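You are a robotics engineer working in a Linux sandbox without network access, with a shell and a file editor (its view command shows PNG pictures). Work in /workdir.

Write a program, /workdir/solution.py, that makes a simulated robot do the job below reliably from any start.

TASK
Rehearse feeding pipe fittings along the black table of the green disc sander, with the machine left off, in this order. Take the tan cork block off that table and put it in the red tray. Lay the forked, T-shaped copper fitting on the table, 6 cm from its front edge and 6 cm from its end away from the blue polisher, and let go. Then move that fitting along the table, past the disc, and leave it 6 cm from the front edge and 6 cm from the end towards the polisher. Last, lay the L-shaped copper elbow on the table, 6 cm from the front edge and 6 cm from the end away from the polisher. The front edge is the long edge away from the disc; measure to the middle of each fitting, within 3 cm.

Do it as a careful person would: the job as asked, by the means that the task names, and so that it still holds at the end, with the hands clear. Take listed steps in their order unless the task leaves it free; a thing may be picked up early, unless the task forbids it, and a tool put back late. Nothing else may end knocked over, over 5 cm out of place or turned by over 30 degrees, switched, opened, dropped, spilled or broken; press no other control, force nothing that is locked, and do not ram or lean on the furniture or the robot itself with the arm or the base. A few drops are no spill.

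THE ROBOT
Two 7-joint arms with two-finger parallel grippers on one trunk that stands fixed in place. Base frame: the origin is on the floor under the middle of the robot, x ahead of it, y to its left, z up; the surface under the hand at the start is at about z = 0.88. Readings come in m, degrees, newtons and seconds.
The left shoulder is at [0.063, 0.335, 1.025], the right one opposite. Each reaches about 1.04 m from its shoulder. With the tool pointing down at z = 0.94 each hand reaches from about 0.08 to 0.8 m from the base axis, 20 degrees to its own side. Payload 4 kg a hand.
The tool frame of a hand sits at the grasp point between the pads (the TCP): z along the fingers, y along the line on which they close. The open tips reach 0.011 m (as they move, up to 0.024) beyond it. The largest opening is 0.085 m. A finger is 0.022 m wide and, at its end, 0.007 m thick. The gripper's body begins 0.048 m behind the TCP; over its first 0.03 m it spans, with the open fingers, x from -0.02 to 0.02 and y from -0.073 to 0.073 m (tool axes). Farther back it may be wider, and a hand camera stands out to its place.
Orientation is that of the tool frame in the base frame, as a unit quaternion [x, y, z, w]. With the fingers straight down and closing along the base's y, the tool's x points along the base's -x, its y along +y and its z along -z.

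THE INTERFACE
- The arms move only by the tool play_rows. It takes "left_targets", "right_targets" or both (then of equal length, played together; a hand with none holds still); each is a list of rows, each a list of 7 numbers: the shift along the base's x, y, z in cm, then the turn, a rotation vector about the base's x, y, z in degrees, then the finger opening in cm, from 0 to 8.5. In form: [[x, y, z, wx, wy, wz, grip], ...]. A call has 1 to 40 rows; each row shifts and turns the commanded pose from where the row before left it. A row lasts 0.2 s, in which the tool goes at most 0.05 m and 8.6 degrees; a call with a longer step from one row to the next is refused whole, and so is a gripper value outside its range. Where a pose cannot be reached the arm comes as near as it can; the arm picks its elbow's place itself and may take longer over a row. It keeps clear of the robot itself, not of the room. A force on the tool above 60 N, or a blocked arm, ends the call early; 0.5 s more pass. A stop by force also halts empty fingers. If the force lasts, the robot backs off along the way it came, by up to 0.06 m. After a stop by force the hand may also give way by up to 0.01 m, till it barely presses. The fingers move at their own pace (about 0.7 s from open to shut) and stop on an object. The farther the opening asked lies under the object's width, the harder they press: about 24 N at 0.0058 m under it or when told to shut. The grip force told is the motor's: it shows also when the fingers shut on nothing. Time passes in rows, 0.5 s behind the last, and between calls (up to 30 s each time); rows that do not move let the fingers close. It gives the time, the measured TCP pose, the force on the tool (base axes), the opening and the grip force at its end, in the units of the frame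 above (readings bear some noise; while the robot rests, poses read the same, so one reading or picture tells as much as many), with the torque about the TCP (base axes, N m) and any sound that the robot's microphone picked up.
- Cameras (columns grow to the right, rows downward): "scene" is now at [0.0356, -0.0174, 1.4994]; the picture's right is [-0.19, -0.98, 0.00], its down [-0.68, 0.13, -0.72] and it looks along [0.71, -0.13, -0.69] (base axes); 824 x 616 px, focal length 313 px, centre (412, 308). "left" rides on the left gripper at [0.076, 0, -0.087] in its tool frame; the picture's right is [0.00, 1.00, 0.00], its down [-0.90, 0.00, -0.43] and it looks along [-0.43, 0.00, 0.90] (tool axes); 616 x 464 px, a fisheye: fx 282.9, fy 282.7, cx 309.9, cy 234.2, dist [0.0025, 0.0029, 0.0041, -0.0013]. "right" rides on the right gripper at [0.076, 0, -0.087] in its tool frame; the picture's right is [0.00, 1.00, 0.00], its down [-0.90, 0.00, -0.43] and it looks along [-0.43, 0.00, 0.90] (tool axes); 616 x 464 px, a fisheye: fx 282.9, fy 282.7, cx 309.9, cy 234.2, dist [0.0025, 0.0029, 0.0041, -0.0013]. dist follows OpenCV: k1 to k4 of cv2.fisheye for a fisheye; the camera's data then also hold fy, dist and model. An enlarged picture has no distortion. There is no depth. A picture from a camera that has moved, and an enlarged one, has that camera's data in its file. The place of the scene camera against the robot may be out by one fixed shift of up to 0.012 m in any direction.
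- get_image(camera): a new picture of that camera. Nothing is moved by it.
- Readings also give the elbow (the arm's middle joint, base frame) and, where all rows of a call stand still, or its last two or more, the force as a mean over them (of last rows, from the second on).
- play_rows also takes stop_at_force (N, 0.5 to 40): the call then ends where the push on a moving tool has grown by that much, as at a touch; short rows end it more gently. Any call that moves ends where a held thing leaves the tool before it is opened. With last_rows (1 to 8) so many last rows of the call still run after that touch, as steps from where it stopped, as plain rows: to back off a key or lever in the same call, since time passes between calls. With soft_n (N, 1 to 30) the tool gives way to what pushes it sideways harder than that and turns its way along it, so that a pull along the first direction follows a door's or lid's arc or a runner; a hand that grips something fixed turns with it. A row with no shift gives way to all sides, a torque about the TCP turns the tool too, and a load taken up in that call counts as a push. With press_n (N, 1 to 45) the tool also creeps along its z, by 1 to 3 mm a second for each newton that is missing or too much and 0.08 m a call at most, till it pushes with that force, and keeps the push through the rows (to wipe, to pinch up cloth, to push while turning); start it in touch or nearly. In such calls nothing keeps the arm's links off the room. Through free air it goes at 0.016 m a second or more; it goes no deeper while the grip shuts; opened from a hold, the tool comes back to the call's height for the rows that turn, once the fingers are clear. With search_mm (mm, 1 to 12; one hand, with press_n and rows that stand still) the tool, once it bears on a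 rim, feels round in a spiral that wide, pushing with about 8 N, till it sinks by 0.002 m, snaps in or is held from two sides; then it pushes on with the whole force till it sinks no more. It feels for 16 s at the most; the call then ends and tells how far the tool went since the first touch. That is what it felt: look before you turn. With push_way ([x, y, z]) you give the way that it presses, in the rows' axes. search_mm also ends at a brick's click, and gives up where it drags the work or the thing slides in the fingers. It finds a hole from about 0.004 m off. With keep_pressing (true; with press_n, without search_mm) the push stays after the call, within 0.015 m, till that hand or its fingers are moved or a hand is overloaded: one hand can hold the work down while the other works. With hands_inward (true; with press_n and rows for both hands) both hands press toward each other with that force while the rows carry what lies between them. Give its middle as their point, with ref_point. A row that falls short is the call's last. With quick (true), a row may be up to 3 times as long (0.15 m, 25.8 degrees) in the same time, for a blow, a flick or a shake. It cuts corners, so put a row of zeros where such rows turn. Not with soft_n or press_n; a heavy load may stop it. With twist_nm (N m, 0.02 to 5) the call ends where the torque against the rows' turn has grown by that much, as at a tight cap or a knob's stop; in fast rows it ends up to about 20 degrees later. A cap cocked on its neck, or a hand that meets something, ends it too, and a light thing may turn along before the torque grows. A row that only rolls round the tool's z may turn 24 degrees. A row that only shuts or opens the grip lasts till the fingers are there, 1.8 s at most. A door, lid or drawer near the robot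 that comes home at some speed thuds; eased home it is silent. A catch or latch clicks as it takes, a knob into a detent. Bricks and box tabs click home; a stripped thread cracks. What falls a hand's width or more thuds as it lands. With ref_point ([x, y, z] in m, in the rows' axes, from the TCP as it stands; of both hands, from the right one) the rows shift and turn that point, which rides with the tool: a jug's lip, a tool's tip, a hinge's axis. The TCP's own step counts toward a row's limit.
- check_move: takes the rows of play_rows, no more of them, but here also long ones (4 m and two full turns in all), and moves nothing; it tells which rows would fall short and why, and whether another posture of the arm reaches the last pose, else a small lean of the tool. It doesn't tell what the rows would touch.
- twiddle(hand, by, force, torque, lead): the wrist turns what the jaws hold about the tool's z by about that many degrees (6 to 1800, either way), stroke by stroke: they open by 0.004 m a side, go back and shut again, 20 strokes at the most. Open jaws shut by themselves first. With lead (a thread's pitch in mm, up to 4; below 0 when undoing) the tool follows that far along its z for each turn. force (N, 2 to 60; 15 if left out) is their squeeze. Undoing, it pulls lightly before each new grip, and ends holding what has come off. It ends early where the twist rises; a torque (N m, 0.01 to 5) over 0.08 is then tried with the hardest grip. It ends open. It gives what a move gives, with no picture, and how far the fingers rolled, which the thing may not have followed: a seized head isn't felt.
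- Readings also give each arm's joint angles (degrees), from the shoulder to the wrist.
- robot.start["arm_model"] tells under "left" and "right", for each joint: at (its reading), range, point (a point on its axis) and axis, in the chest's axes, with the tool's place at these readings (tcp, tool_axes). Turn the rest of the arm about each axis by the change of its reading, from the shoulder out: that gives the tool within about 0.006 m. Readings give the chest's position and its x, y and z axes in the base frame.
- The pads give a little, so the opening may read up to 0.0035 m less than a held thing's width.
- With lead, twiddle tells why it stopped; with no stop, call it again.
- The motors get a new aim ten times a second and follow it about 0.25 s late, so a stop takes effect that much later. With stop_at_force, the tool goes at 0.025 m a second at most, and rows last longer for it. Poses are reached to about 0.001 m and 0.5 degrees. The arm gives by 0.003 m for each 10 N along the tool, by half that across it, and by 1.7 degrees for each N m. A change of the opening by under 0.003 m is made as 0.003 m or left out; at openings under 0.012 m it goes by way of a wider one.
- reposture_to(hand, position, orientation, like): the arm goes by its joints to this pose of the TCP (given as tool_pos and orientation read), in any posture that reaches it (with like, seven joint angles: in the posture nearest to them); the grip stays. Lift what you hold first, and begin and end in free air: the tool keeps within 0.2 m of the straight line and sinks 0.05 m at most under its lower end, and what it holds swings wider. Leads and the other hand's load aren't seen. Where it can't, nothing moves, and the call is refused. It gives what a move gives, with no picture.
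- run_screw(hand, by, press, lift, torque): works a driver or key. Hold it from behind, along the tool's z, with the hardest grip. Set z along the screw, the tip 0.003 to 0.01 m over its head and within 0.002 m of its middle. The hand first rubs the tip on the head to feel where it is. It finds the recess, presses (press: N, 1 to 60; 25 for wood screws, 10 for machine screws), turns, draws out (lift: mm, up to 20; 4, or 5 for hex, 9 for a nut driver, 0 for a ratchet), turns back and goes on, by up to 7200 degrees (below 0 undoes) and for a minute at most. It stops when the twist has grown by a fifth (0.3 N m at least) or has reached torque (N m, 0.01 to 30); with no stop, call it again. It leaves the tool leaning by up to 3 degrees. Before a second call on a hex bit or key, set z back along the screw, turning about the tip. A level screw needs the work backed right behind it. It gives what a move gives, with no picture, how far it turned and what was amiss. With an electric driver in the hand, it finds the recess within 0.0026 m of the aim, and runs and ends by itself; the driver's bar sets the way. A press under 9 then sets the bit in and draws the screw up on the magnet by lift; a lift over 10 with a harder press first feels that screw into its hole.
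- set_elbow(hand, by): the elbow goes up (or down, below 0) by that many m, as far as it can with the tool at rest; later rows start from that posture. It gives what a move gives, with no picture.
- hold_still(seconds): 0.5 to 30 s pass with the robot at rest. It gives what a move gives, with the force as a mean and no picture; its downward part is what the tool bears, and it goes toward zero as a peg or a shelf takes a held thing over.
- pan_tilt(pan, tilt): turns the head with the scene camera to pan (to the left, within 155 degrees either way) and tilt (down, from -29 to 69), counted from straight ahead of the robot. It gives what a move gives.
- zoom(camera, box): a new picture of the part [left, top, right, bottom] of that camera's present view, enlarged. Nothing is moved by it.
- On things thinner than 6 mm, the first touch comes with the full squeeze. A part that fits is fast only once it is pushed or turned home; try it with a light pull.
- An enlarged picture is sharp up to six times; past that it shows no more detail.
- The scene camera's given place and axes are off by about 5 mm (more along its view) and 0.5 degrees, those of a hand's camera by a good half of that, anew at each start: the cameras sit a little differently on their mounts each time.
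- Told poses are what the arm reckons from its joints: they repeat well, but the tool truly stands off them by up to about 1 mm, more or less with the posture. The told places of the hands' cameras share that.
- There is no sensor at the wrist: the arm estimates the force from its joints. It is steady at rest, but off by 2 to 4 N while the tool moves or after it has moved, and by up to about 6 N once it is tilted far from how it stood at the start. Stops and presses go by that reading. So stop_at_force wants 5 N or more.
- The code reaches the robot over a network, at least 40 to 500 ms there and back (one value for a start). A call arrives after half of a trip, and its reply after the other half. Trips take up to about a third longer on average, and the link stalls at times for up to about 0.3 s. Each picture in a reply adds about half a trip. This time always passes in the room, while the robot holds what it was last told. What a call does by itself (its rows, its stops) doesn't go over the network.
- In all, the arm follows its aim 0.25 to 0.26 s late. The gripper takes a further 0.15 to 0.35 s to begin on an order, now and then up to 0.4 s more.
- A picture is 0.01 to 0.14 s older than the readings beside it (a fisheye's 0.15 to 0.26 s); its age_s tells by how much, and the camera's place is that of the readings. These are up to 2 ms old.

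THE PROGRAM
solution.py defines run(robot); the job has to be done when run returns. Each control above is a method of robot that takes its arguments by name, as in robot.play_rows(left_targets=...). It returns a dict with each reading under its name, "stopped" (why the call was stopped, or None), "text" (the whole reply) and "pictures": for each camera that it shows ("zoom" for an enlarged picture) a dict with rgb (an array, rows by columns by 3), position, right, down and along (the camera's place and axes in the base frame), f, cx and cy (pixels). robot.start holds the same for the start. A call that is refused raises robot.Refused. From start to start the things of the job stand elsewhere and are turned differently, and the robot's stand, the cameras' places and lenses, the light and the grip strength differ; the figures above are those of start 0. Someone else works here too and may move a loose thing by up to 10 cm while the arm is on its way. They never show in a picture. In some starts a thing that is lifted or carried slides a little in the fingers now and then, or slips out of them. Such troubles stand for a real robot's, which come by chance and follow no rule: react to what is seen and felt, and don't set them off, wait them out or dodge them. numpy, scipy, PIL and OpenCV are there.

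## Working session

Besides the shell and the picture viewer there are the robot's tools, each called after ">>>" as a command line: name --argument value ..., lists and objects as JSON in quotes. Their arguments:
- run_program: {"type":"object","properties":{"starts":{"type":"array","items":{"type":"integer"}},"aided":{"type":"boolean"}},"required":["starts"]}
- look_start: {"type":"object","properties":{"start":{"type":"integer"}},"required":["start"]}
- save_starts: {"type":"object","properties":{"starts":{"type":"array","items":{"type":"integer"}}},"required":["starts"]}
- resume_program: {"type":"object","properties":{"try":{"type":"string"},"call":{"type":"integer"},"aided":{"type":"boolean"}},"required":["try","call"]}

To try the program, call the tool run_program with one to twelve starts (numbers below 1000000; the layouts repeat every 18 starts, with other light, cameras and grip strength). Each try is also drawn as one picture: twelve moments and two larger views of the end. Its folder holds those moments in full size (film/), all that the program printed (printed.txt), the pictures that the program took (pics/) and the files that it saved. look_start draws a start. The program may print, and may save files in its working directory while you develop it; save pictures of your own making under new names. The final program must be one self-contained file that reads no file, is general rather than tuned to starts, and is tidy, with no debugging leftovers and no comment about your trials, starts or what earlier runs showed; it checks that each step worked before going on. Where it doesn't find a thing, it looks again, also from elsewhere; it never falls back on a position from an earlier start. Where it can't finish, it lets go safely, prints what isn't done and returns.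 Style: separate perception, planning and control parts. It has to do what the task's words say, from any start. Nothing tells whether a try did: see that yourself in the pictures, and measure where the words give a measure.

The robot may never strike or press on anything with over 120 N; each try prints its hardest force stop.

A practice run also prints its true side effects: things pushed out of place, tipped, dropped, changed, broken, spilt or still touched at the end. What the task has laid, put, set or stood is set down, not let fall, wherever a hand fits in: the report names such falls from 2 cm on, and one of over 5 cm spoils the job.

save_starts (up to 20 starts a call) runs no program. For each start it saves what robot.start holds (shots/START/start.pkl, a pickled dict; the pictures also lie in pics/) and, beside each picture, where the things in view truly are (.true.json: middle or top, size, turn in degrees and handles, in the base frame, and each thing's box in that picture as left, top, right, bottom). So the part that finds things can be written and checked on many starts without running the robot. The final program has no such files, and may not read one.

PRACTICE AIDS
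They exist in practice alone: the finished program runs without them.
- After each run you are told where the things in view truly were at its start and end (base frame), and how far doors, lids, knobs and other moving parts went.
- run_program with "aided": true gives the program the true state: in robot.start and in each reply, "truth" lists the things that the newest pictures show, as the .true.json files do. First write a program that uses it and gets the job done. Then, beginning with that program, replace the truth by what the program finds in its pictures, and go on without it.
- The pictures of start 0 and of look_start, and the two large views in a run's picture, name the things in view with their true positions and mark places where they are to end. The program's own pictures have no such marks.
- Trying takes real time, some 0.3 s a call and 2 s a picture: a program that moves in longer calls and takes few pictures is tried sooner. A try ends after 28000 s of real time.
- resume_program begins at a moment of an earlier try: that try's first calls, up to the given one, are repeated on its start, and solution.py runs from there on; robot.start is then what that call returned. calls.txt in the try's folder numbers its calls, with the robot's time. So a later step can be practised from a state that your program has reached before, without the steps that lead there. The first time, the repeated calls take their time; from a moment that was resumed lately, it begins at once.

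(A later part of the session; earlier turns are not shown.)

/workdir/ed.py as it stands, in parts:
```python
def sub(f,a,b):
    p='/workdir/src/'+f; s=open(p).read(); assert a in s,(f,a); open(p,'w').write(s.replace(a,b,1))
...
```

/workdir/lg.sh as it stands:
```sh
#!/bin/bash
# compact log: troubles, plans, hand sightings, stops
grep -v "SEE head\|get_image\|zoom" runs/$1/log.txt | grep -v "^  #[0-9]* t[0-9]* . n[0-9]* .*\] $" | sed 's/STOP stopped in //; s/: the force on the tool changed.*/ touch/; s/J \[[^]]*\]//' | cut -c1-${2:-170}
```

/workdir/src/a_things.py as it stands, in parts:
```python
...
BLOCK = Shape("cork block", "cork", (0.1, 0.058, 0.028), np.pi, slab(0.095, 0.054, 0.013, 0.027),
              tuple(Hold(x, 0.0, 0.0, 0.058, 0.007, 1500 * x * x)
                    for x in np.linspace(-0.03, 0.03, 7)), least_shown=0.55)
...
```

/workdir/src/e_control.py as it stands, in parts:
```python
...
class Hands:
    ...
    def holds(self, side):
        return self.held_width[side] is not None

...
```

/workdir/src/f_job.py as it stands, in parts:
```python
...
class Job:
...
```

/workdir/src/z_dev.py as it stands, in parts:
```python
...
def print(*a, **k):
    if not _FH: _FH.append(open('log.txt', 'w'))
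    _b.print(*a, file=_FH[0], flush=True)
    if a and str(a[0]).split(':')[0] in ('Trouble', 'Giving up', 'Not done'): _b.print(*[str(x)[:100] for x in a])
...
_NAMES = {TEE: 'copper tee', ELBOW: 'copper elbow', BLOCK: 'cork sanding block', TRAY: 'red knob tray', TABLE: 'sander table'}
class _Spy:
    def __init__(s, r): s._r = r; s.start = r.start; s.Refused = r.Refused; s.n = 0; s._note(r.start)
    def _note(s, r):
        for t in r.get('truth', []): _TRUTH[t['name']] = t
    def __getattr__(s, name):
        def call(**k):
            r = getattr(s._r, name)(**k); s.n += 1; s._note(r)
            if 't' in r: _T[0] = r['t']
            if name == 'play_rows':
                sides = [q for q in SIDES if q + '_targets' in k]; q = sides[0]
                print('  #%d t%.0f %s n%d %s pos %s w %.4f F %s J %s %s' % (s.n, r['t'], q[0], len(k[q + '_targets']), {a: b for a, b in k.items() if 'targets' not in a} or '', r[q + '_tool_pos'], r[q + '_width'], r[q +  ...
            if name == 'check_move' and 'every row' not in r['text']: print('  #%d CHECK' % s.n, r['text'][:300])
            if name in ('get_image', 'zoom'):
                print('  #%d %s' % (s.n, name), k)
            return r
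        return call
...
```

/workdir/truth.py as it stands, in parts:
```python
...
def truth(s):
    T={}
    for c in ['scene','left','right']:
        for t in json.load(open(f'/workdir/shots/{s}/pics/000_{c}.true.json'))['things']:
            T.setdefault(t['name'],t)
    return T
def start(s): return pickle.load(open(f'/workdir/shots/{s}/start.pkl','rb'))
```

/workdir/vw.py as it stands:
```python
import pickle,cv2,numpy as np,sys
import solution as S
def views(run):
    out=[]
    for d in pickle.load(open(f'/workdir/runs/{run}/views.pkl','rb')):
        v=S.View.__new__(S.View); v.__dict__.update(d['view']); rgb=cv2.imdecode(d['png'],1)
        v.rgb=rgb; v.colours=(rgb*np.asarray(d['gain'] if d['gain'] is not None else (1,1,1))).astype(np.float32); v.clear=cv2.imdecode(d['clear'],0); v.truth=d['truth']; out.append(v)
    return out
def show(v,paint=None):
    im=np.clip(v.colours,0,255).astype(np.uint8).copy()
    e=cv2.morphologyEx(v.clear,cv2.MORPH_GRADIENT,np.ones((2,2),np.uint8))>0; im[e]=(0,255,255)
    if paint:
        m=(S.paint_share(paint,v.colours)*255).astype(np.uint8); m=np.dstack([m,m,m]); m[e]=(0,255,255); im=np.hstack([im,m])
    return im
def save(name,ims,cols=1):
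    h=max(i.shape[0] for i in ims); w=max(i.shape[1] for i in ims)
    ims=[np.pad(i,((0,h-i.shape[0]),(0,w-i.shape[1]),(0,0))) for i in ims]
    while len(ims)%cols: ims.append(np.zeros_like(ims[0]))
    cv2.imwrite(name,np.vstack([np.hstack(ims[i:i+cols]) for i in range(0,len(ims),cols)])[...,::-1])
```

View /workdir/runs/011_start102/film.png

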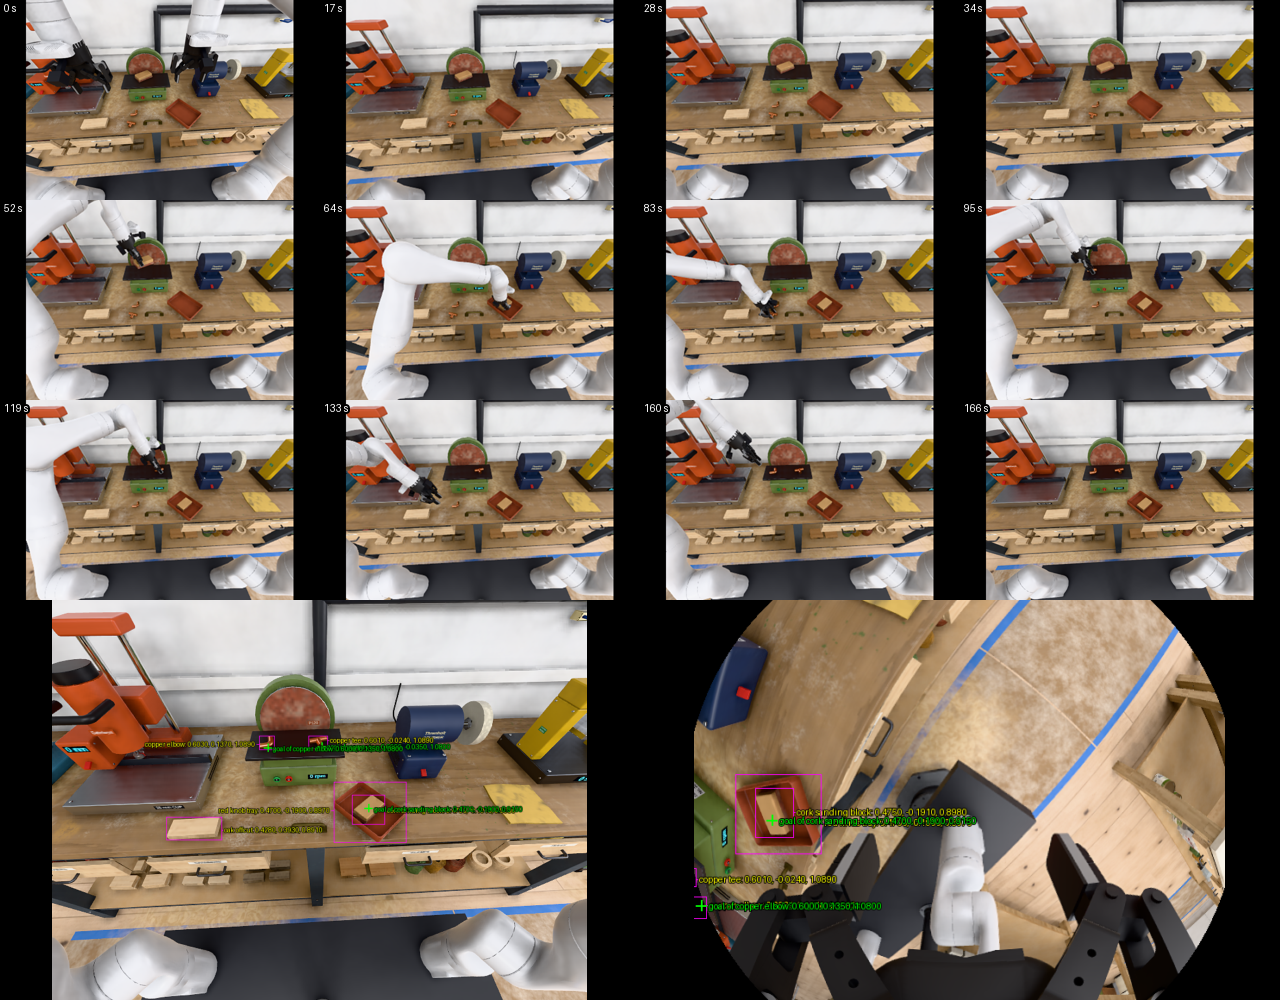

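```bash
cd /workdir; grep -v "SEE head" runs/011_start102/log.txt | sed 's/STOP stopped in //; s/: the force on the tool changed.*/ touch/' | cut -c1-190 | head -48; for i in 106 107 108 109 110 111; do echo == $i; ./lg.sh 011_start$i | grep -i "trouble\|STOP\|touch\|CHECK\|sound" | cut -c1-150; done
```

```text
  #4 get_image {'camera': 'scene'}
    TABLE err 13 -7 yaw 0 (true [0.61, 0.05, 1.08] tilt None) (0.623 0.043 0.0) score 0.73
  #6 t23 l n17  pos [0.508, 0.043, 1.2098] w 0.0851 F [-1.0, 1.8, -1.3] J [4, 20, -65, 73, 51, 82, -65] 
  #7 get_image {'camera': 'left'}
    TABLE err 7 8 yaw -1 (true [0.61, 0.05, 1.08] tilt None) (0.617 0.058 -0.6) score 0.82
  #9 t28 l n17  pos [0.2118, 0.5474, 1.1946] w 0.0851 F [0.4, -0.5, 0.4] J [-50, -6, 4, 85, 0, 100, 0] 
  #10 get_image {'camera': 'scene'}
  #11 zoom {'camera': 'scene', 'box': [68, 188, 759, 385]}
Now: put the cork block in the red tray
    PLAN left cork block hold 0.030 0.000 w 0.058 pitch 20 goal 0.472 -0.183 131
  #12 t34 l n1  pos [0.2119, 0.5478, 1.1948] w 0.0806 F [-0.4, -0.4, 0.4] J [-50, -6, 4, 85, 0, 100, 0] 
  #14 t39 l n20  pos [0.6023, 0.1269, 1.1928] w 0.0806 F [-1.0, 1.5, -0.4] J [0, 31, -34, 44, 7, 91, 32] 
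  #15 get_image {'camera': 'left'}
    SEE hand cork block z1.080 (0.644 0.065 122) score 0.87 err 1 -1 yaw -1 (true [0.643, 0.066, 1.094] tilt 0)
  #16 t42 l n7  pos [0.6198, 0.1066, 1.1471] w 0.0806 F [-0.7, 1.0, 0.7] J [0, 33, -33, 50, 7, 83, 32] 
  #17 get_image {'camera': 'left'}
    SEE hand cork block z1.080 (0.644 0.065 121) score 0.88 err 1 -1 yaw -2 (true [0.643, 0.066, 1.094] tilt 0)
  #18 t43 l n3  pos [0.6207, 0.1026, 1.1421] w 0.0806 F [0.8, 1.9, 0.8] J [0, 33, -33, 50, 7, 82, 32] 
  #19 t46 l n8 {'stop_at_force': 7.0} pos [0.6272, 0.0928, 1.1097] w 0.0806 F [-0.8, 0.8, 1.2] J [0, 35, -33, 54, 7, 77, 32] 
  #20 t48 l n1  pos [0.627, 0.0929, 1.1096] w 0.0581 F [-0.2, 1.1, 0.9] J [0, 35, -33, 54, 7, 78, 32] 
  #21 t49 l n4  pos [0.627, 0.0925, 1.1309] w 0.0581 F [-0.1, 1.3, -2.5] J [1, 35, -33, 50, 7, 82, 32] 
  #23 t52 l n5  pos [0.5766, 0.0935, 1.1765] w 0.0581 F [-0.1, 0.5, -0.9] J [0, 28, -34, 53, 5, 85, 30] 
  #24 t55 l n11  pos [0.5011, -0.159, 1.14] w 0.0581 F [-0.8, 1.7, -0.7] J [37, 37, -27, 41, 19, 83, -6] 
  #25 t57 l n8  pos [0.4507, -0.1571, 0.9768] w 0.0581 F [-0.3, 1.8, 0.6] J [36, 35, -25, 77, 21, 51, -16] 
  #26 get_image {'camera': 'left'}
    SEE hand red tray z0.880 (0.474 -0.193 41) score 0.87 err 4 -3 yaw -0 (true [0.47, -0.19, 0.897] tilt 0)
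  #27 t59 l n4  pos [0.4522, -0.1688, 0.968] w 0.0581 F [-0.5, 1.5, -0.4] J [38, 36, -24, 77, 22, 50, -18] 
  #28 t61 l n9 {'stop_at_force': 7.0} pos [0.4528, -0.1679, 0.9232] w 0.0581 F [-0.9, 1.2, -0.4] J [37, 39, -24, 80, 24, 44, -20] 
  #29 t64 l n13 {'stop_at_force': 7.0} pos [0.4533, -0.1683, 0.9134] w 0.0581 F [-0.1, 0.8, 1.1] J [38, 40, -24, 81, 25, 43, -20] row 9 (left hand) touch
  #30 t65 l n1  pos [0.453, -0.1677, 0.9132] w 0.0802 F [-0.9, 0.1, 0.4] J [38, 40, -24, 81, 25, 43, -20] 
  #31 t68 l n10  pos [0.4328, -0.1447, 0.9984] w 0.0802 F [0.0, 0.3, -0.7] J [35, 31, -27, 80, 20, 52, -17] 
  #32 get_image {'camera': 'left'}
    SEE hand cork block z0.884 (0.477 -0.192 129) score 0.83 err 2 -1 yaw -1 (true [0.475, -0.191, 0.898] tilt 0)
Now: lay the tee on the table at the end away from the polisher
    PLAN left copper tee hold 0.000 0.000 w 0.039 pitch 20 goal 0.605 0.143 104
  #33 t70 l n1  pos [0.4328, -0.1448, 0.998] w 0.0608 F [0.0, 0.2, -0.7] J [35, 31, -27, 80, 20, 52, -17] 
  #35 t74 l n13  pos [0.4208, 0.2042, 0.9925] w 0.0608 F [-0.4, 0.3, 0.4] J [-38, 27, -61, 100, 4, 64, 87] 
  #36 get_image {'camera': 'left'}
    SEE hand copper tee z0.880 (0.410 0.158 72) score 0.96 err 2 -5 yaw -0 (true [0.408, 0.163, 0.889] tilt 0)
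  #37 t77 l n7  pos [0.4161, 0.1741, 0.9452] w 0.0608 F [-1.0, 1.2, 0.5] J [-31, 30, -57, 105, 7, 55, 82] 
  #38 get_image {'camera': 'left'}
    SEE hand copper tee z0.880 (0.410 0.159 72) score 0.95 err 2 -4 yaw -0 (true [0.408, 0.163, 0.889] tilt 0)
  #39 t79 l n3  pos [0.4149, 0.1742, 0.9402] w 0.0608 F [-1.1, 1.4, 0.5] J [-31, 31, -57, 106, 7, 54, 82] 
  #40 t81 l n7 {'stop_at_force': 7.0} pos [0.4115, 0.1621, 0.9076] w 0.0608 F [0.1, 2.0, 1.6] J [-27, 33, -54, 109, 9, 48, 80] 
  #41 t83 l n1  pos [0.4116, 0.1621, 0.9081] w 0.0388 F [0.2, 0.9, 1.1] J [-27, 33, -54, 109, 9, 48, 80] 
  #42 t84 l n4  pos [0.412, 0.1626, 0.93] w 0.0388 F [-0.5, 0.7, -1.4] J [-29, 31, -56, 107, 7, 51, 81] 
  #44 t86 l n4  pos [0.4119, 0.1627, 0.9754] w 0.0388 F [-0.7, -0.4, -2.2] J [-31, 27, -59, 103, 4, 59, 81] 
  #45 t89 l n10  pos [0.4937, 0.1481, 1.1745] w 0.0388 F [-0.9, 0.7, -1.3] J [-22, 21, -52, 68, 1, 85, 49] 
== 106
  #29 t59 r n13 {'stop_at_force': 7.0} pos [0.4168, -0.3952, 0.9127] w 0.0580 F [1.5, -1.8, 1.6]  row 8 (right hand) touch
  #51 t101 l n13 {'stop_at_force': 7.0} pos [0.5506, 0.1831, 1.1085] w 0.0387 F [-0.6, -0.9, 2.3]  row 8 (left hand) touch
  #83 t156 l n13 {'stop_at_force': 7.0} pos [0.5694, 0.177, 1.1084] w 0.0180 F [-0.5, -1.0, 1.5]  row 10 (left hand) touch
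== 107
  #29 t58 l n13 {'stop_at_force': 7.0} pos [0.4562, -0.2246, 0.912] w 0.0580 F [0.0, 1.3, 2.0]  row 9 (left hand) touch
  #49 t90 l n13 {'stop_at_force': 7.0} pos [0.548, 0.1325, 1.1075] w 0.0392 F [-0.1, -1.1, 0.8]  row 10 (left hand) touch
  #83 t149 l n13 {'stop_at_force': 7.0} pos [0.5311, 0.13, 1.1089] w 0.0180 F [-0.8, 0.4, 3.6]  row 9 (left hand) touch
== 108
  #29 t70 l n16 {'stop_at_force': 7.0} pos [0.4952, -0.3503, 0.9292] w 0.0580 F [0.3, 2.5, 2.8]  row 6 (left hand) touch
  #47 t105 l n13 {'stop_at_force': 7.0} pos [0.6019, 0.2322, 1.1075] w 0.0389 F [0.7, 1.9, 1.2]  row 9 (left hand) touch
  #79 t168 l n13 {'stop_at_force': 7.0} pos [0.6044, 0.2465, 1.1091] w 0.0180 F [-0.7, 1.1, 1.1]  row 9 (left hand) touch
== 109
  #29 t61 l n13 {'stop_at_force': 7.0} pos [0.4755, -0.2806, 0.9157] w 0.0580 F [-1.0, 3.0, 0.8]  row 9 (left hand) touch
  #49 t93 l n14 {'stop_at_force': 7.0} pos [0.5966, 0.179, 1.1086] w 0.0388 F [1.1, 2.0, 2.9]  row 9 (left hand) touch
  #83 t152 l n13 {'stop_at_force': 7.0} pos [0.5885, 0.1699, 1.1083] w 0.0181 F [0.6, 0.7, 0.7]  row 10 (left hand) touch
== 110
  #29 t59 r n13 {'stop_at_force': 7.0} pos [0.4901, -0.1596, 0.9133] w 0.0580 F [-1.4, 0.8, 1.0]  row 8 (right hand) touch
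  #50 t94 l n13 {'stop_at_force': 7.0} pos [0.602, 0.1815, 1.1072] w 0.0389 F [-0.7, 0.2, 0.6]  row 9 (left hand) touch
  #83 t147 l n13 {'stop_at_force': 7.0} pos [0.5824, 0.1883, 1.1101] w 0.0184 F [-0.1, 0.3, 0.0]  row 9 (left hand) touch
== 111
  #29 t61 r n13 {'stop_at_force': 7.0} pos [0.4678, -0.2939, 0.9175] w 0.0580 F [-1.5, -2.9, 3.6]  row 6 (right hand) touch
  #48 t93 r n13 {'stop_at_force': 7.0} pos [0.5951, 0.1383, 1.1077] w 0.0388 F [-1.5, -1.0, 3.3]  row 9 (right hand) touch
  #80 t150 r n13 {'stop_at_force': 7.0} pos [0.5982, 0.1521, 1.1087] w 0.0180 F [0.3, -1.9, 2.1]  row 12 (right hand) touch
```

```bash
cd /workdir; python3 - <<'E'
from ed import *
sub('z_dev.py',"""        def call(**k):
            r = getattr(s._r, name)(**k); s.n += 1; s._note(r)
""","""        def call(**k):
            r = _inject(s._r, name, k) or getattr(s._r, name)(**k); s.n += 1; s._note(r)
""")
sub('z_dev.py',"class _Spy:","""_JOB = []; _DROPS = {}; _RNG = []
exec(open('/workdir/src/drops.txt').read()) if False else None
#DROPS
_ji = Job.__init__
def _jinit(self, robot):
    _ji(self, robot); _JOB.append(self); _RNG.append(np.random.default_rng(int(robot.start['pictures']['scene']['rgb'].sum()) + _SEED))
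    for sh in _DROP_SHAPES: _DROPS[sh] = _RNG[0].uniform(*_DROP_AFTER)
Job.__init__ = _jinit
def _inject(robot, name, k):
    if name != 'play_rows' or not _JOB or 'stop_at_force' in k: return None
    job = _JOB[0]; g = job.grasp
    if g is None or g.shape not in _DROPS or not job.hands.holds(g.side) or g.side + '_targets' not in k: return None
    key = g.side + '_targets'; rows = k[key]
    for i, row in enumerate(rows):
        _DROPS[g.shape] -= np.linalg.norm(row[:3]) / 100
        if _DROPS[g.shape] < 0:
            del _DROPS[g.shape]
            robot.play_rows(**{key: rows[:i + 1]})
            robot.play_rows(**{key: [[0] * 6 + [100 * min(.085, g.hold.width + .02)]] * 2})
            r = robot.play_rows(**{key: [[0] * 7]})
            print('Trouble: (injected drop of %s at %s)' % (g.shape.name, r[g.side + '_tool_pos']))
            return r
class _Spy:""")
sub('z_dev.py',"exec(open('/workdir/src/drops.txt').read()) if False else None\n#DROPS\n","")
E
cat > build.sh <<'E'
#!/bin/bash
# ./build.sh            clean;  ./build.sh dev ["[BLOCK]" "(lo,hi)" seed]   with logging and made-up drops
cd /workdir/src; cat a_things.py b_perception.py c_survey.py d_planning.py e_control.py f_job.py > ../solution.py
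if [ "$1" = dev ]; then printf '\n_DROP_SHAPES = %s; _DROP_AFTER = %s; _SEED = %s\n' "${2:-[]}" "${3:-(0.02,0.4)}" "${4:-0}" >> ../solution.py; cat z_dev.py >> ../solution.py; fi
cd ..; python3 -c "import solution" && wc -l solution.py
E
./build.sh dev "[BLOCK]" "(0.1,0.45)"
```

```text
1307 solution.py
```

>>> run_program --starts '[112,113,114,115,116,117]' --aided true

```text
start 112: the program ran to its end; ended at 1261 s after 817 calls; force stops 0; side effects: sanding cork was dropped, not set down; cork sanding block was let fall 24 cm into its place; picture: runs/012_start112/film.png
truly, at the start (base frame, m): cork sanding block middle [0.535, 0.085, 1.094], turned 41.0 degrees; red knob tray middle [0.381, -0.392, 0.897], turned -112.0 degrees; copper tee middle [0.384, 0.077, 0.889], turned -72.0 degrees; sander table top [0.51, 0.1, 1.08], turned -90.0 degrees; copper elbow middle [0.283, 0.226, 0.889], turned -90.0 degrees; sanding disc middle [0.601, 0.1, 1.1], turned to 0.0 degrees (shut 0.0, open 360.0); dull salvaged pull middle [0.309, -0.044, 0.9], turned -92.0 degrees; disc sander start button middle [0.503, 0.182, 0.93], slid to -0.0 (shut 0.0, open 0.003); disc sander stop button middle [0.503, 0.138, 0.93], slid to -0.0 (shut 0.0, open 0.003); polisher switch middle [0.505, -0.37, 0.933], turned to -25.0 degrees (shut -25.0, open 25.0)
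truly, at the end (base frame, m): cork sanding block middle [0.462, -0.23, 0.894], turned 63.0 degrees; red knob tray middle [0.38, -0.393, 0.897], turned -111.0 degrees; copper tee middle [0.384, 0.077, 0.889], turned -72.0 degrees; sander table top [0.51, 0.1, 1.08], turned -90.0 degrees; copper elbow middle [0.283, 0.226, 0.889], turned -90.0 degrees; oak offcut middle [0.328, 0.443, 0.891], turned -89.0 degrees; tan tack cloth middle [0.382, -0.697, 0.883], its own corners [[0.289, -0.786, 0.883], [0.466, -0.791, 0.883], [0.473, -0.614, 0.883], [0.296, -0.609, 0.884]], 100% lying open; polishing mop middle [0.61, -0.535, 1.07], turned to 0.0 degrees (shut 0.0, open 360.0); hinge borer head middle [0.618, 0.67, 1.154], slid to -0.0 (shut 0.0, open 0.06); polisher switch middle [0.505, -0.37, 0.933], turned to -25.0 degrees (shut -25.0, open 25.0); hinge borer cup bit middle [0.58, 0.67, 1.007], turned to 0.0 degrees (shut 0.0, open 360.0)
truly, parts that move: sanding disc turns from 0 (shut) to 360 (open) degrees: 0 at the start, 0 to 0 on the way, 0 at the end; disc sander start button slides from 0 (shut) to 3 (open) mm: -0 at the start, -0 to -0 on the way, -0 at the end; disc sander stop button slides from 0 (shut) to 3 (open) mm: -0 at the start, -0 to -0 on the way, -0 at the end; polisher switch turns from -25 (shut) to 25 (open) degrees: -25 at the start, -25 to -25 on the way, -25 at the end; hinge borer head slides from 0 (shut) to 60 (open) mm: -0 at the start, -0 to -0 on the way, -0 at the end; hinge borer cup bit turns from 0 (shut) to 360 (open) degrees: 0 at the start, 0 to 0 on the way, 0 at the end; polishing mop turns from 0 (shut) to 360 (open) degrees: 0 at the start, 0 to 0 on the way, 0 at the end; spanners drawer slides from 0 (shut) to 306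 (open) mm: 0 at the start, 0 to 0 on the way, 0 at the end
Trouble: (injected drop of cork block at [0.4008, -0.2712, 1.1507])
Trouble: the thing slipped out of the fingers
Trouble: the cork block isn't seen where it was
Trouble: the cork block isn't seen where it was
Trouble: the cork block isn't seen where it was
Trouble: the cork block isn't seen where it was
Trouble: the cork block isn't seen where it was
Trouble: the cork block isn't seen where it was
Trouble: the cork block isn't seen where it was
Trouble: the cork block isn't seen where it was
Trouble: the cork block isn't seen where it was
Trouble: the cork block isn't seen where it was
Trouble: the cork block isn't seen where it was
Trouble: the cork block isn't seen where it was
Trouble: the cork block isn't seen where it was
Trouble: the cork block isn't seen where it was
Trouble: the cork block isn't seen where it was
Trouble: the cork block isn't seen where it was
Trouble: the cork block isn't seen where it was
Trouble: the cork block isn't seen where it was
Trouble: the cork block isn't seen where it was
Trouble: the cork block isn't seen where it was
Trouble: the cork block isn't seen where it was
Trouble: the cork block isn't seen where it was
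Trouble: the cork block isn't seen where it was
Not done: put the cork block in the red tray
Not done: lay the tee on the table at the end away from the polisher
Not done: move the tee along the table to the end towards the polisher
Not done: lay the elbow on the table at the end away from the polisher

start 113: the program ran to its end; ended at 140 s after 67 calls; force stops 0; side effects: none; picture: runs/012_start113/film.png
truly, at the start (base frame, m): cork sanding block middle [0.584, 0.131, 1.094], turned -177.0 degrees; red knob tray middle [0.448, -0.296, 0.897], turned -139.0 degrees; copper tee middle [0.502, 0.196, 0.889], turned -108.0 degrees; sander table top [0.61, 0.1, 1.08], turned -90.0 degrees; copper elbow middle [0.43, 0.281, 0.889], turned -9.0 degrees; dull salvaged pull middle [0.409, 0.092, 0.9], turned -92.0 degrees; sanding disc middle [0.701, 0.1, 1.1], turned to 0.0 degrees (shut 0.0, open 360.0); disc sander start button middle [0.603, 0.182, 0.93], slid to -0.0 (shut 0.0, open 0.003)
truly, at the end (base frame, m): cork sanding block middle [0.479, 0.03, 0.894], turned 176.0 degrees; red knob tray middle [0.448, -0.296, 0.897], turned -139.0 degrees; copper tee middle [0.502, 0.196, 0.889], turned -108.0 degrees; sander table top [0.61, 0.1, 1.08], turned -90.0 degrees; copper elbow middle [0.43, 0.281, 0.889], turned -9.0 degrees; oak offcut middle [0.428, 0.443, 0.891], turned -89.0 degrees; tan tack cloth middle [0.482, -0.697, 0.883], its own corners [[0.389, -0.786, 0.883], [0.566, -0.791, 0.883], [0.573, -0.614, 0.883], [0.396, -0.609, 0.884]], 100% lying open
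truly, parts that move: sanding disc turns from 0 (shut) to 360 (open) degrees: 0 at the start, 0 to 0 on the way, 0 at the end; disc sander start button slides from 0 (shut) to 3 (open) mm: -0 at the start, -0 to -0 on the way, -0 at the end; disc sander stop button slides from 0 (shut) to 3 (open) mm: -0 at the start, -0 to -0 on the way, -0 at the end; polisher switch turns from -25 (shut) to 25 (open) degrees: -25 at the start, -25 to -25 on the way, -25 at the end; hinge borer head slides from 0 (shut) to 60 (open) mm: -0 at the start, -0 to -0 on the way, -0 at the end; hinge borer cup bit turns from 0 (shut) to 360 (open) degrees: 0 at the start, 0 to 0 on the way, 0 at the end; spanners drawer slides from 0 (shut) to 306 (open) mm: 0 at the start, 0 to 0 on the way, 0 at the end; clamps drawer slides from 0 (shut) to 306 (open) mm: 0 at the start, 0 to 0 on the way, 0 at the end
Trouble: (injected drop of cork block at [0.466, -0.0022, 1.1374])
Trouble: the thing slipped out of the fingers
Trouble: the cork block isn't seen where it was
Giving up: the cork block can't be found
Not done: put the cork block in the red tray
Not done: lay the tee on the table at the end away from the polisher
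Not done: move the tee along the table to the end towards the polisher
Not done: lay the elbow on the table at the end away from the polisher

start 114: the program ran to its end; ended at 788 s after 353 calls; force stops 0; side effects: none; picture: runs/012_start114/film.png
truly, at the start (base frame, m): cork sanding block middle [0.533, 0.199, 1.094], turned 138.0 degrees; red knob tray middle [0.429, -0.327, 0.897], turned 92.0 degrees; copper tee middle [0.432, -0.114, 0.889], turned -36.0 degrees; sander table top [0.56, 0.15, 1.08], turned -90.0 degrees; copper elbow middle [0.447, 0.312, 0.889], turned -131.0 degrees; dull salvaged pull middle [0.359, -0.144, 0.9], turned -92.0 degrees; oak offcut middle [0.378, 0.493, 0.891], turned -89.0 degrees; sanding disc middle [0.651, 0.15, 1.1], turned to 0.0 degrees (shut 0.0, open 360.0); hinge borer head middle [0.668, 0.72, 1.154], slid to -0.0 (shut 0.0, open 0.06); polisher switch middle [0.555, -0.32, 0.933], turned to -25.0 degrees (shut -25.0, open 25.0); hinge borer cup bit middle [0.63, 0.72, 1.007], turned to 0.0 degrees (shut 0.0, open 360.0)
truly, at the end (base frame, m): 
truly, parts that move: sanding disc turns from 0 (shut) to 360 (open) degrees: 0 at the start, 0 to 0 on the way, 0 at the end; hinge borer head slides from 0 (shut) to 60 (open) mm: -0 at the start, -0 to -0 on the way, -0 at the end; polisher switch turns from -25 (shut) to 25 (open) degrees: -25 at the start, -25 to -25 on the way, -25 at the end; hinge borer cup bit turns from 0 (shut) to 360 (open) degrees: 0 at the start, 0 to 0 on the way, 0 at the end; disc sander stop button slides from 0 (shut) to 3 (open) mm: -0 at the start, -0 to -0 on the way, -0 at the end; disc sander start button slides from 0 (shut) to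 3 (open) mm: -0 at the start, -0 to -0 on the way, -0 at the end
Trouble: (injected drop of cork block at [0.4722, 0.1407, 1.1783])
Trouble: the thing slipped out of the fingers
Trouble: the cork block isn't seen where it was
Trouble: the cork block isn't seen where it was
Trouble: the cork block isn't seen where it was
Trouble: the cork block isn't seen where it was
Trouble: the cork block isn't seen where it was
Trouble: the cork block isn't seen where it was
Trouble: the cork block isn't seen where it was
Trouble: the cork block isn't seen where it was
Trouble: the cork block isn't seen where it was
Trouble: the cork block isn't seen where it was
Trouble: the cork block isn't seen where it was
Trouble: the cork block isn't seen where it was
Trouble: the cork block isn't seen where it was
Trouble: the cork block isn't seen where it was
Trouble: the cork block isn't seen where it was
Trouble: the cork block isn't seen where it was
Trouble: the cork block isn't seen where it was
Trouble: the cork block isn't seen where it was
Trouble: the cork block isn't seen where it was
Trouble: the cork block isn't seen where it was
Trouble: the cork block isn't seen where it was
Trouble: the cork block isn't seen where it was
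Trouble: the cork block isn't seen where it was
Not done: put the cork block in the red tray
Not done: lay the tee on the table at the end away from the polisher
Not done: move the tee along the table to the end towards the polisher
Not done: lay the elbow on the table at the end away from the polisher

start 115: the program ran to its end; ended at 104 s after 56 calls; force stops 0; side effects: sanding cork was dropped, not set down; cork sanding block was let fall 22 cm into its place; picture: runs/012_start115/film.png
truly, at the start (base frame, m): cork sanding block middle [0.572, 0.043, 1.094], turned 38.0 degrees; red knob tray middle [0.429, -0.306, 0.897], turned -6.0 degrees; copper tee middle [0.465, -0.008, 0.889], turned -99.0 degrees; sander table top [0.56, 0.15, 1.08], turned -90.0 degrees; copper elbow middle [0.425, 0.244, 0.889], turned -60.0 degrees; sanding disc middle [0.651, 0.15, 1.1], turned to 0.0 degrees (shut 0.0, open 360.0); dull salvaged pull middle [0.359, -0.142, 0.9], turned -92.0 degrees; disc sander stop button middle [0.553, 0.188, 0.93], slid to -0.0 (shut 0.0, open 0.003); disc sander start button middle [0.553, 0.232, 0.93], slid to -0.0 (shut 0.0, open 0.003); polisher switch middle [0.555, -0.32, 0.933], turned to -25.0 degrees (shut -25.0, open 25.0)
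truly, at the end (base frame, m): 
truly, parts that move: sanding disc turns from 0 (shut) to 360 (open) degrees: 0 at the start, 0 to 0 on the way, 0 at the end; disc sander stop button slides from 0 (shut) to 3 (open) mm: -0 at the start, -0 to -0 on the way, -0 at the end; disc sander start button slides from 0 (shut) to 3 (open) mm: -0 at the start, -0 to -0 on the way, -0 at the end; polisher switch turns from -25 (shut) to 25 (open) degrees: -25 at the start, -25 to -25 on the way, -25 at the end
Trouble: (injected drop of cork block at [0.4744, 0.0341, 1.1777])
Trouble: the thing slipped out of the fingers
Giving up: the cork block can't be found
Not done: put the cork block in the red tray
Not done: lay the tee on the table at the end away from the polisher
Not done: move the tee along the table to the end towards the polisher
Not done: lay the elbow on the table at the end away from the polisher

start 116: the program ran to its end; ended at 109 s after 53 calls; force stops 0; side effects: sanding cork was dropped, not set down; cork sanding block was let fall 24 cm into its place; picture: runs/012_start116/film.png
truly, at the start (base frame, m): cork sanding block middle [0.629, 0.119, 1.094], turned 33.0 degrees; red knob tray middle [0.484, -0.417, 0.897], turned 98.0 degrees; copper tee middle [0.49, -0.229, 0.889], turned 50.0 degrees; sander table top [0.61, 0.05, 1.08], turned -90.0 degrees; copper elbow middle [0.444, 0.073, 0.889], turned -179.0 degrees; dull salvaged pull middle [0.409, -0.203, 0.9], turned -92.0 degrees; hinge borer head middle [0.718, 0.62, 1.154], slid to -0.0 (shut 0.0, open 0.06); oak offcut middle [0.428, 0.393, 0.891], turned -89.0 degrees; hinge borer cup bit middle [0.68, 0.62, 1.007], turned to 0.0 degrees (shut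 0.0, open 360.0)
truly, at the end (base frame, m): cork sanding block middle [0.533, -0.182, 0.894], turned -49.0 degrees; red knob tray middle [0.484, -0.417, 0.897], turned 98.0 degrees; copper tee middle [0.49, -0.229, 0.889], turned 50.0 degrees; sander table top [0.61, 0.05, 1.08], turned -90.0 degrees; copper elbow middle [0.444, 0.073, 0.889], turned -179.0 degrees; oak offcut middle [0.428, 0.393, 0.891], turned -89.0 degrees
truly, parts that move: hinge borer head slides from 0 (shut) to 60 (open) mm: -0 at the start, -0 to -0 on the way, -0 at the end; hinge borer cup bit turns from 0 (shut) to 360 (open) degrees: 0 at the start, 0 to 0 on the way, 0 at the end; sanding disc turns from 0 (shut) to 360 (open) degrees: 0 at the start, 0 to 0 on the way, 0 at the end; disc sander stop button slides from 0 (shut) to 3 (open) mm: -0 at the start, -0 to -0 on the way, -0 at the end; disc sander start button slides from 0 (shut) to 3 (open) mm: -0 at the start, -0 to -0 on the way, -0 at the end; polisher switch turns from -25 (shut) to 25 (open) degrees: -25 at the start, -25 to -25 on the way, -25 at the end; spanners drawer slides from 0 (shut) to 306 (open) mm: 0 at the start, 0 to 0 on the way, 0 at the end; clamps drawer slides from 0 (shut) to 306 (open) mm: 0 at the start, 0 to 0 on the way, 0 at the end
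Trouble: (injected drop of cork block at [0.5331, -0.1364, 1.1598])
Trouble: the thing slipped out of the fingers
Giving up: the cork block can't be found
Not done: put the cork block in the red tray
Not done: lay the tee on the table at the end away from the polisher
Not done: move the tee along the table to the end towards the polisher
Not done: lay the elbow on the table at the end away from the polisher

start 117: the program ran to its end; ended at 625 s after 327 calls; force stops 0; side effects: sanding cork was dropped, not set down; cork sanding block was let fall 9 cm into its place; picture: runs/012_start117/film.png
truly, at the start (base frame, m): cork sanding block middle [0.574, 0.077, 1.094], turned -78.0 degrees; red knob tray middle [0.484, -0.317, 0.897], turned -114.0 degrees; copper tee middle [0.474, 0.039, 0.889], turned -180.0 degrees; sander table top [0.61, 0.1, 1.08], turned -90.0 degrees; copper elbow middle [0.479, 0.221, 0.889], turned -148.0 degrees; dull salvaged pull middle [0.409, 0.045, 0.9], turned -92.0 degrees; sanding disc middle [0.701, 0.1, 1.1], turned to 0.0 degrees (shut 0.0, open 360.0); disc sander start button middle [0.603, 0.182, 0.93], slid to -0.0 (shut 0.0, open 0.003); disc sander stop button middle [0.603, 0.138, 0.93], slid to -0.0 (shut 0.0, open 0.003)
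truly, at the end (base frame, m): cork sanding block middle [0.502, -0.161, 0.894], turned -49.0 degrees; red knob tray middle [0.484, -0.318, 0.897], turned -113.0 degrees; copper tee middle [0.474, 0.039, 0.889], turned -180.0 degrees; sander table top [0.61, 0.1, 1.08], turned -90.0 degrees; copper elbow middle [0.479, 0.221, 0.889], turned -148.0 degrees; oak offcut middle [0.428, 0.443, 0.891], turned -89.0 degrees; tan tack cloth middle [0.482, -0.697, 0.883], its own corners [[0.389, -0.786, 0.883], [0.566, -0.791, 0.883], [0.573, -0.614, 0.883], [0.396, -0.609, 0.884]], 100% lying open
truly, parts that move: sanding disc turns from 0 (shut) to 360 (open) degrees: 0 at the start, 0 to 0 on the way, 0 at the end; disc sander start button slides from 0 (shut) to 3 (open) mm: -0 at the start, -0 to -0 on the way, -0 at the end; disc sander stop button slides from 0 (shut) to 3 (open) mm: -0 at the start, -0 to -0 on the way, -0 at the end; polisher switch turns from -25 (shut) to 25 (open) degrees: -25 at the start, -25 to -25 on the way, -25 at the end; clamps drawer slides from 0 (shut) to 306 (open) mm: 0 at the start, 0 to 0 on the way, 0 at the end; polishing mop turns from 0 (shut) to 360 (open) degrees: 0 at the start, 0 to 0 on the way, 0 at the end
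Trouble: (injected drop of cork block at [0.4826, -0.2076, 1.0339])
Trouble: the thing slipped out of the fingers
Trouble: the cork block isn't seen where it was
Trouble: the cork block isn't seen where it was
Trouble: the cork block isn't seen where it was
Trouble: the cork block isn't seen where it was
Trouble: the cork block isn't seen where it was
Trouble: the cork block isn't seen where it was
Trouble: the cork block isn't seen where it was
Trouble: the cork block isn't seen where it was
Trouble: the cork block isn't seen where it was
Trouble: the cork block isn't seen where it was
Trouble: the cork block isn't seen where it was
Trouble: the cork block isn't seen where it was
Trouble: the cork block isn't seen where it was
Trouble: the cork block isn't seen where it was
Trouble: the cork block isn't seen where it was
Trouble: the cork block isn't seen where it was
Trouble: the cork block isn't seen where it was
Trouble: the cork block isn't seen where it was
Trouble: the cork block isn't seen where it was
Trouble: the cork block isn't seen where it was
Trouble: the cork block isn't seen where it was
Trouble: the cork block isn't seen where it was
Trouble: the cork block isn't seen where it was
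Not done: put the cork block in the red tray
Not done: lay the tee on the table at the end away from the polisher
Not done: move the tee along the table to the end towards the polisher
Not done: lay the elbow on the table at the end away from the polisher
```

```bash
cd /workdir; python3 - <<'E'
from vw import *
ims=[]
for s in range(112,118):
    V=views(f'012_start{s}'); Z=[v for v in V if v.fisheye is None and v.focal[0]>330]
    print(s,len(V),len(Z),Z[1].colours.shape,Z[1].focal,Z[1].truth.get('cork sanding block'))
    ims.append(show(Z[1]))
save('/tmp/a.png',ims,2)
E
```

```text
112 179 26 (616, 824, 3) [370. 370.] {'name': 'cork sanding block', 'centre': [0.535, 0.085, 1.094], 'size': [0.1, 0.058, 0.028], 'yaw': 41.0, 'tilt': 0, 'foot_top_z': [1.08, 1.108]}
113 14 4 (616, 824, 3) [395.2 395.2] {'name': 'cork sanding block', 'centre': [0.584, 0.131, 1.094], 'size': [0.1, 0.058, 0.028], 'yaw': -177.0, 'tilt': 0, 'foot_top_z': [1.08, 1.108]}
114 77 26 (616, 824, 3) [394.2 394.2] {'name': 'cork sanding block', 'centre': [0.533, 0.199, 1.094], 'size': [0.1, 0.058, 0.028], 'yaw': 138.0, 'tilt': 0, 'foot_top_z': [1.08, 1.108]}
115 11 3 (616, 824, 3) [392.2 392.2] {'name': 'cork sanding block', 'centre': [0.572, 0.043, 1.094], 'size': [0.1, 0.058, 0.028], 'yaw': 38.0, 'tilt': 0, 'foot_top_z': [1.08, 1.108]}
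116 11 2 (616, 824, 3) [396.4 396.4] {'name': 'cork sanding block', 'centre': [0.533, -0.182, 0.894], 'size': [0.1, 0.058, 0.028], 'yaw': -49.0, 'tilt': 0, 'foot_top_z': [0.88, 0.908]}
117 79 25 (616, 824, 3) [394. 394.] {'name': 'cork sanding block', 'centre': [0.502, -0.161, 0.894], 'size': [0.1, 0.058, 0.028], 'yaw': -49.0, 'tilt': 0, 'foot_top_z': [0.88, 0.908]}
```

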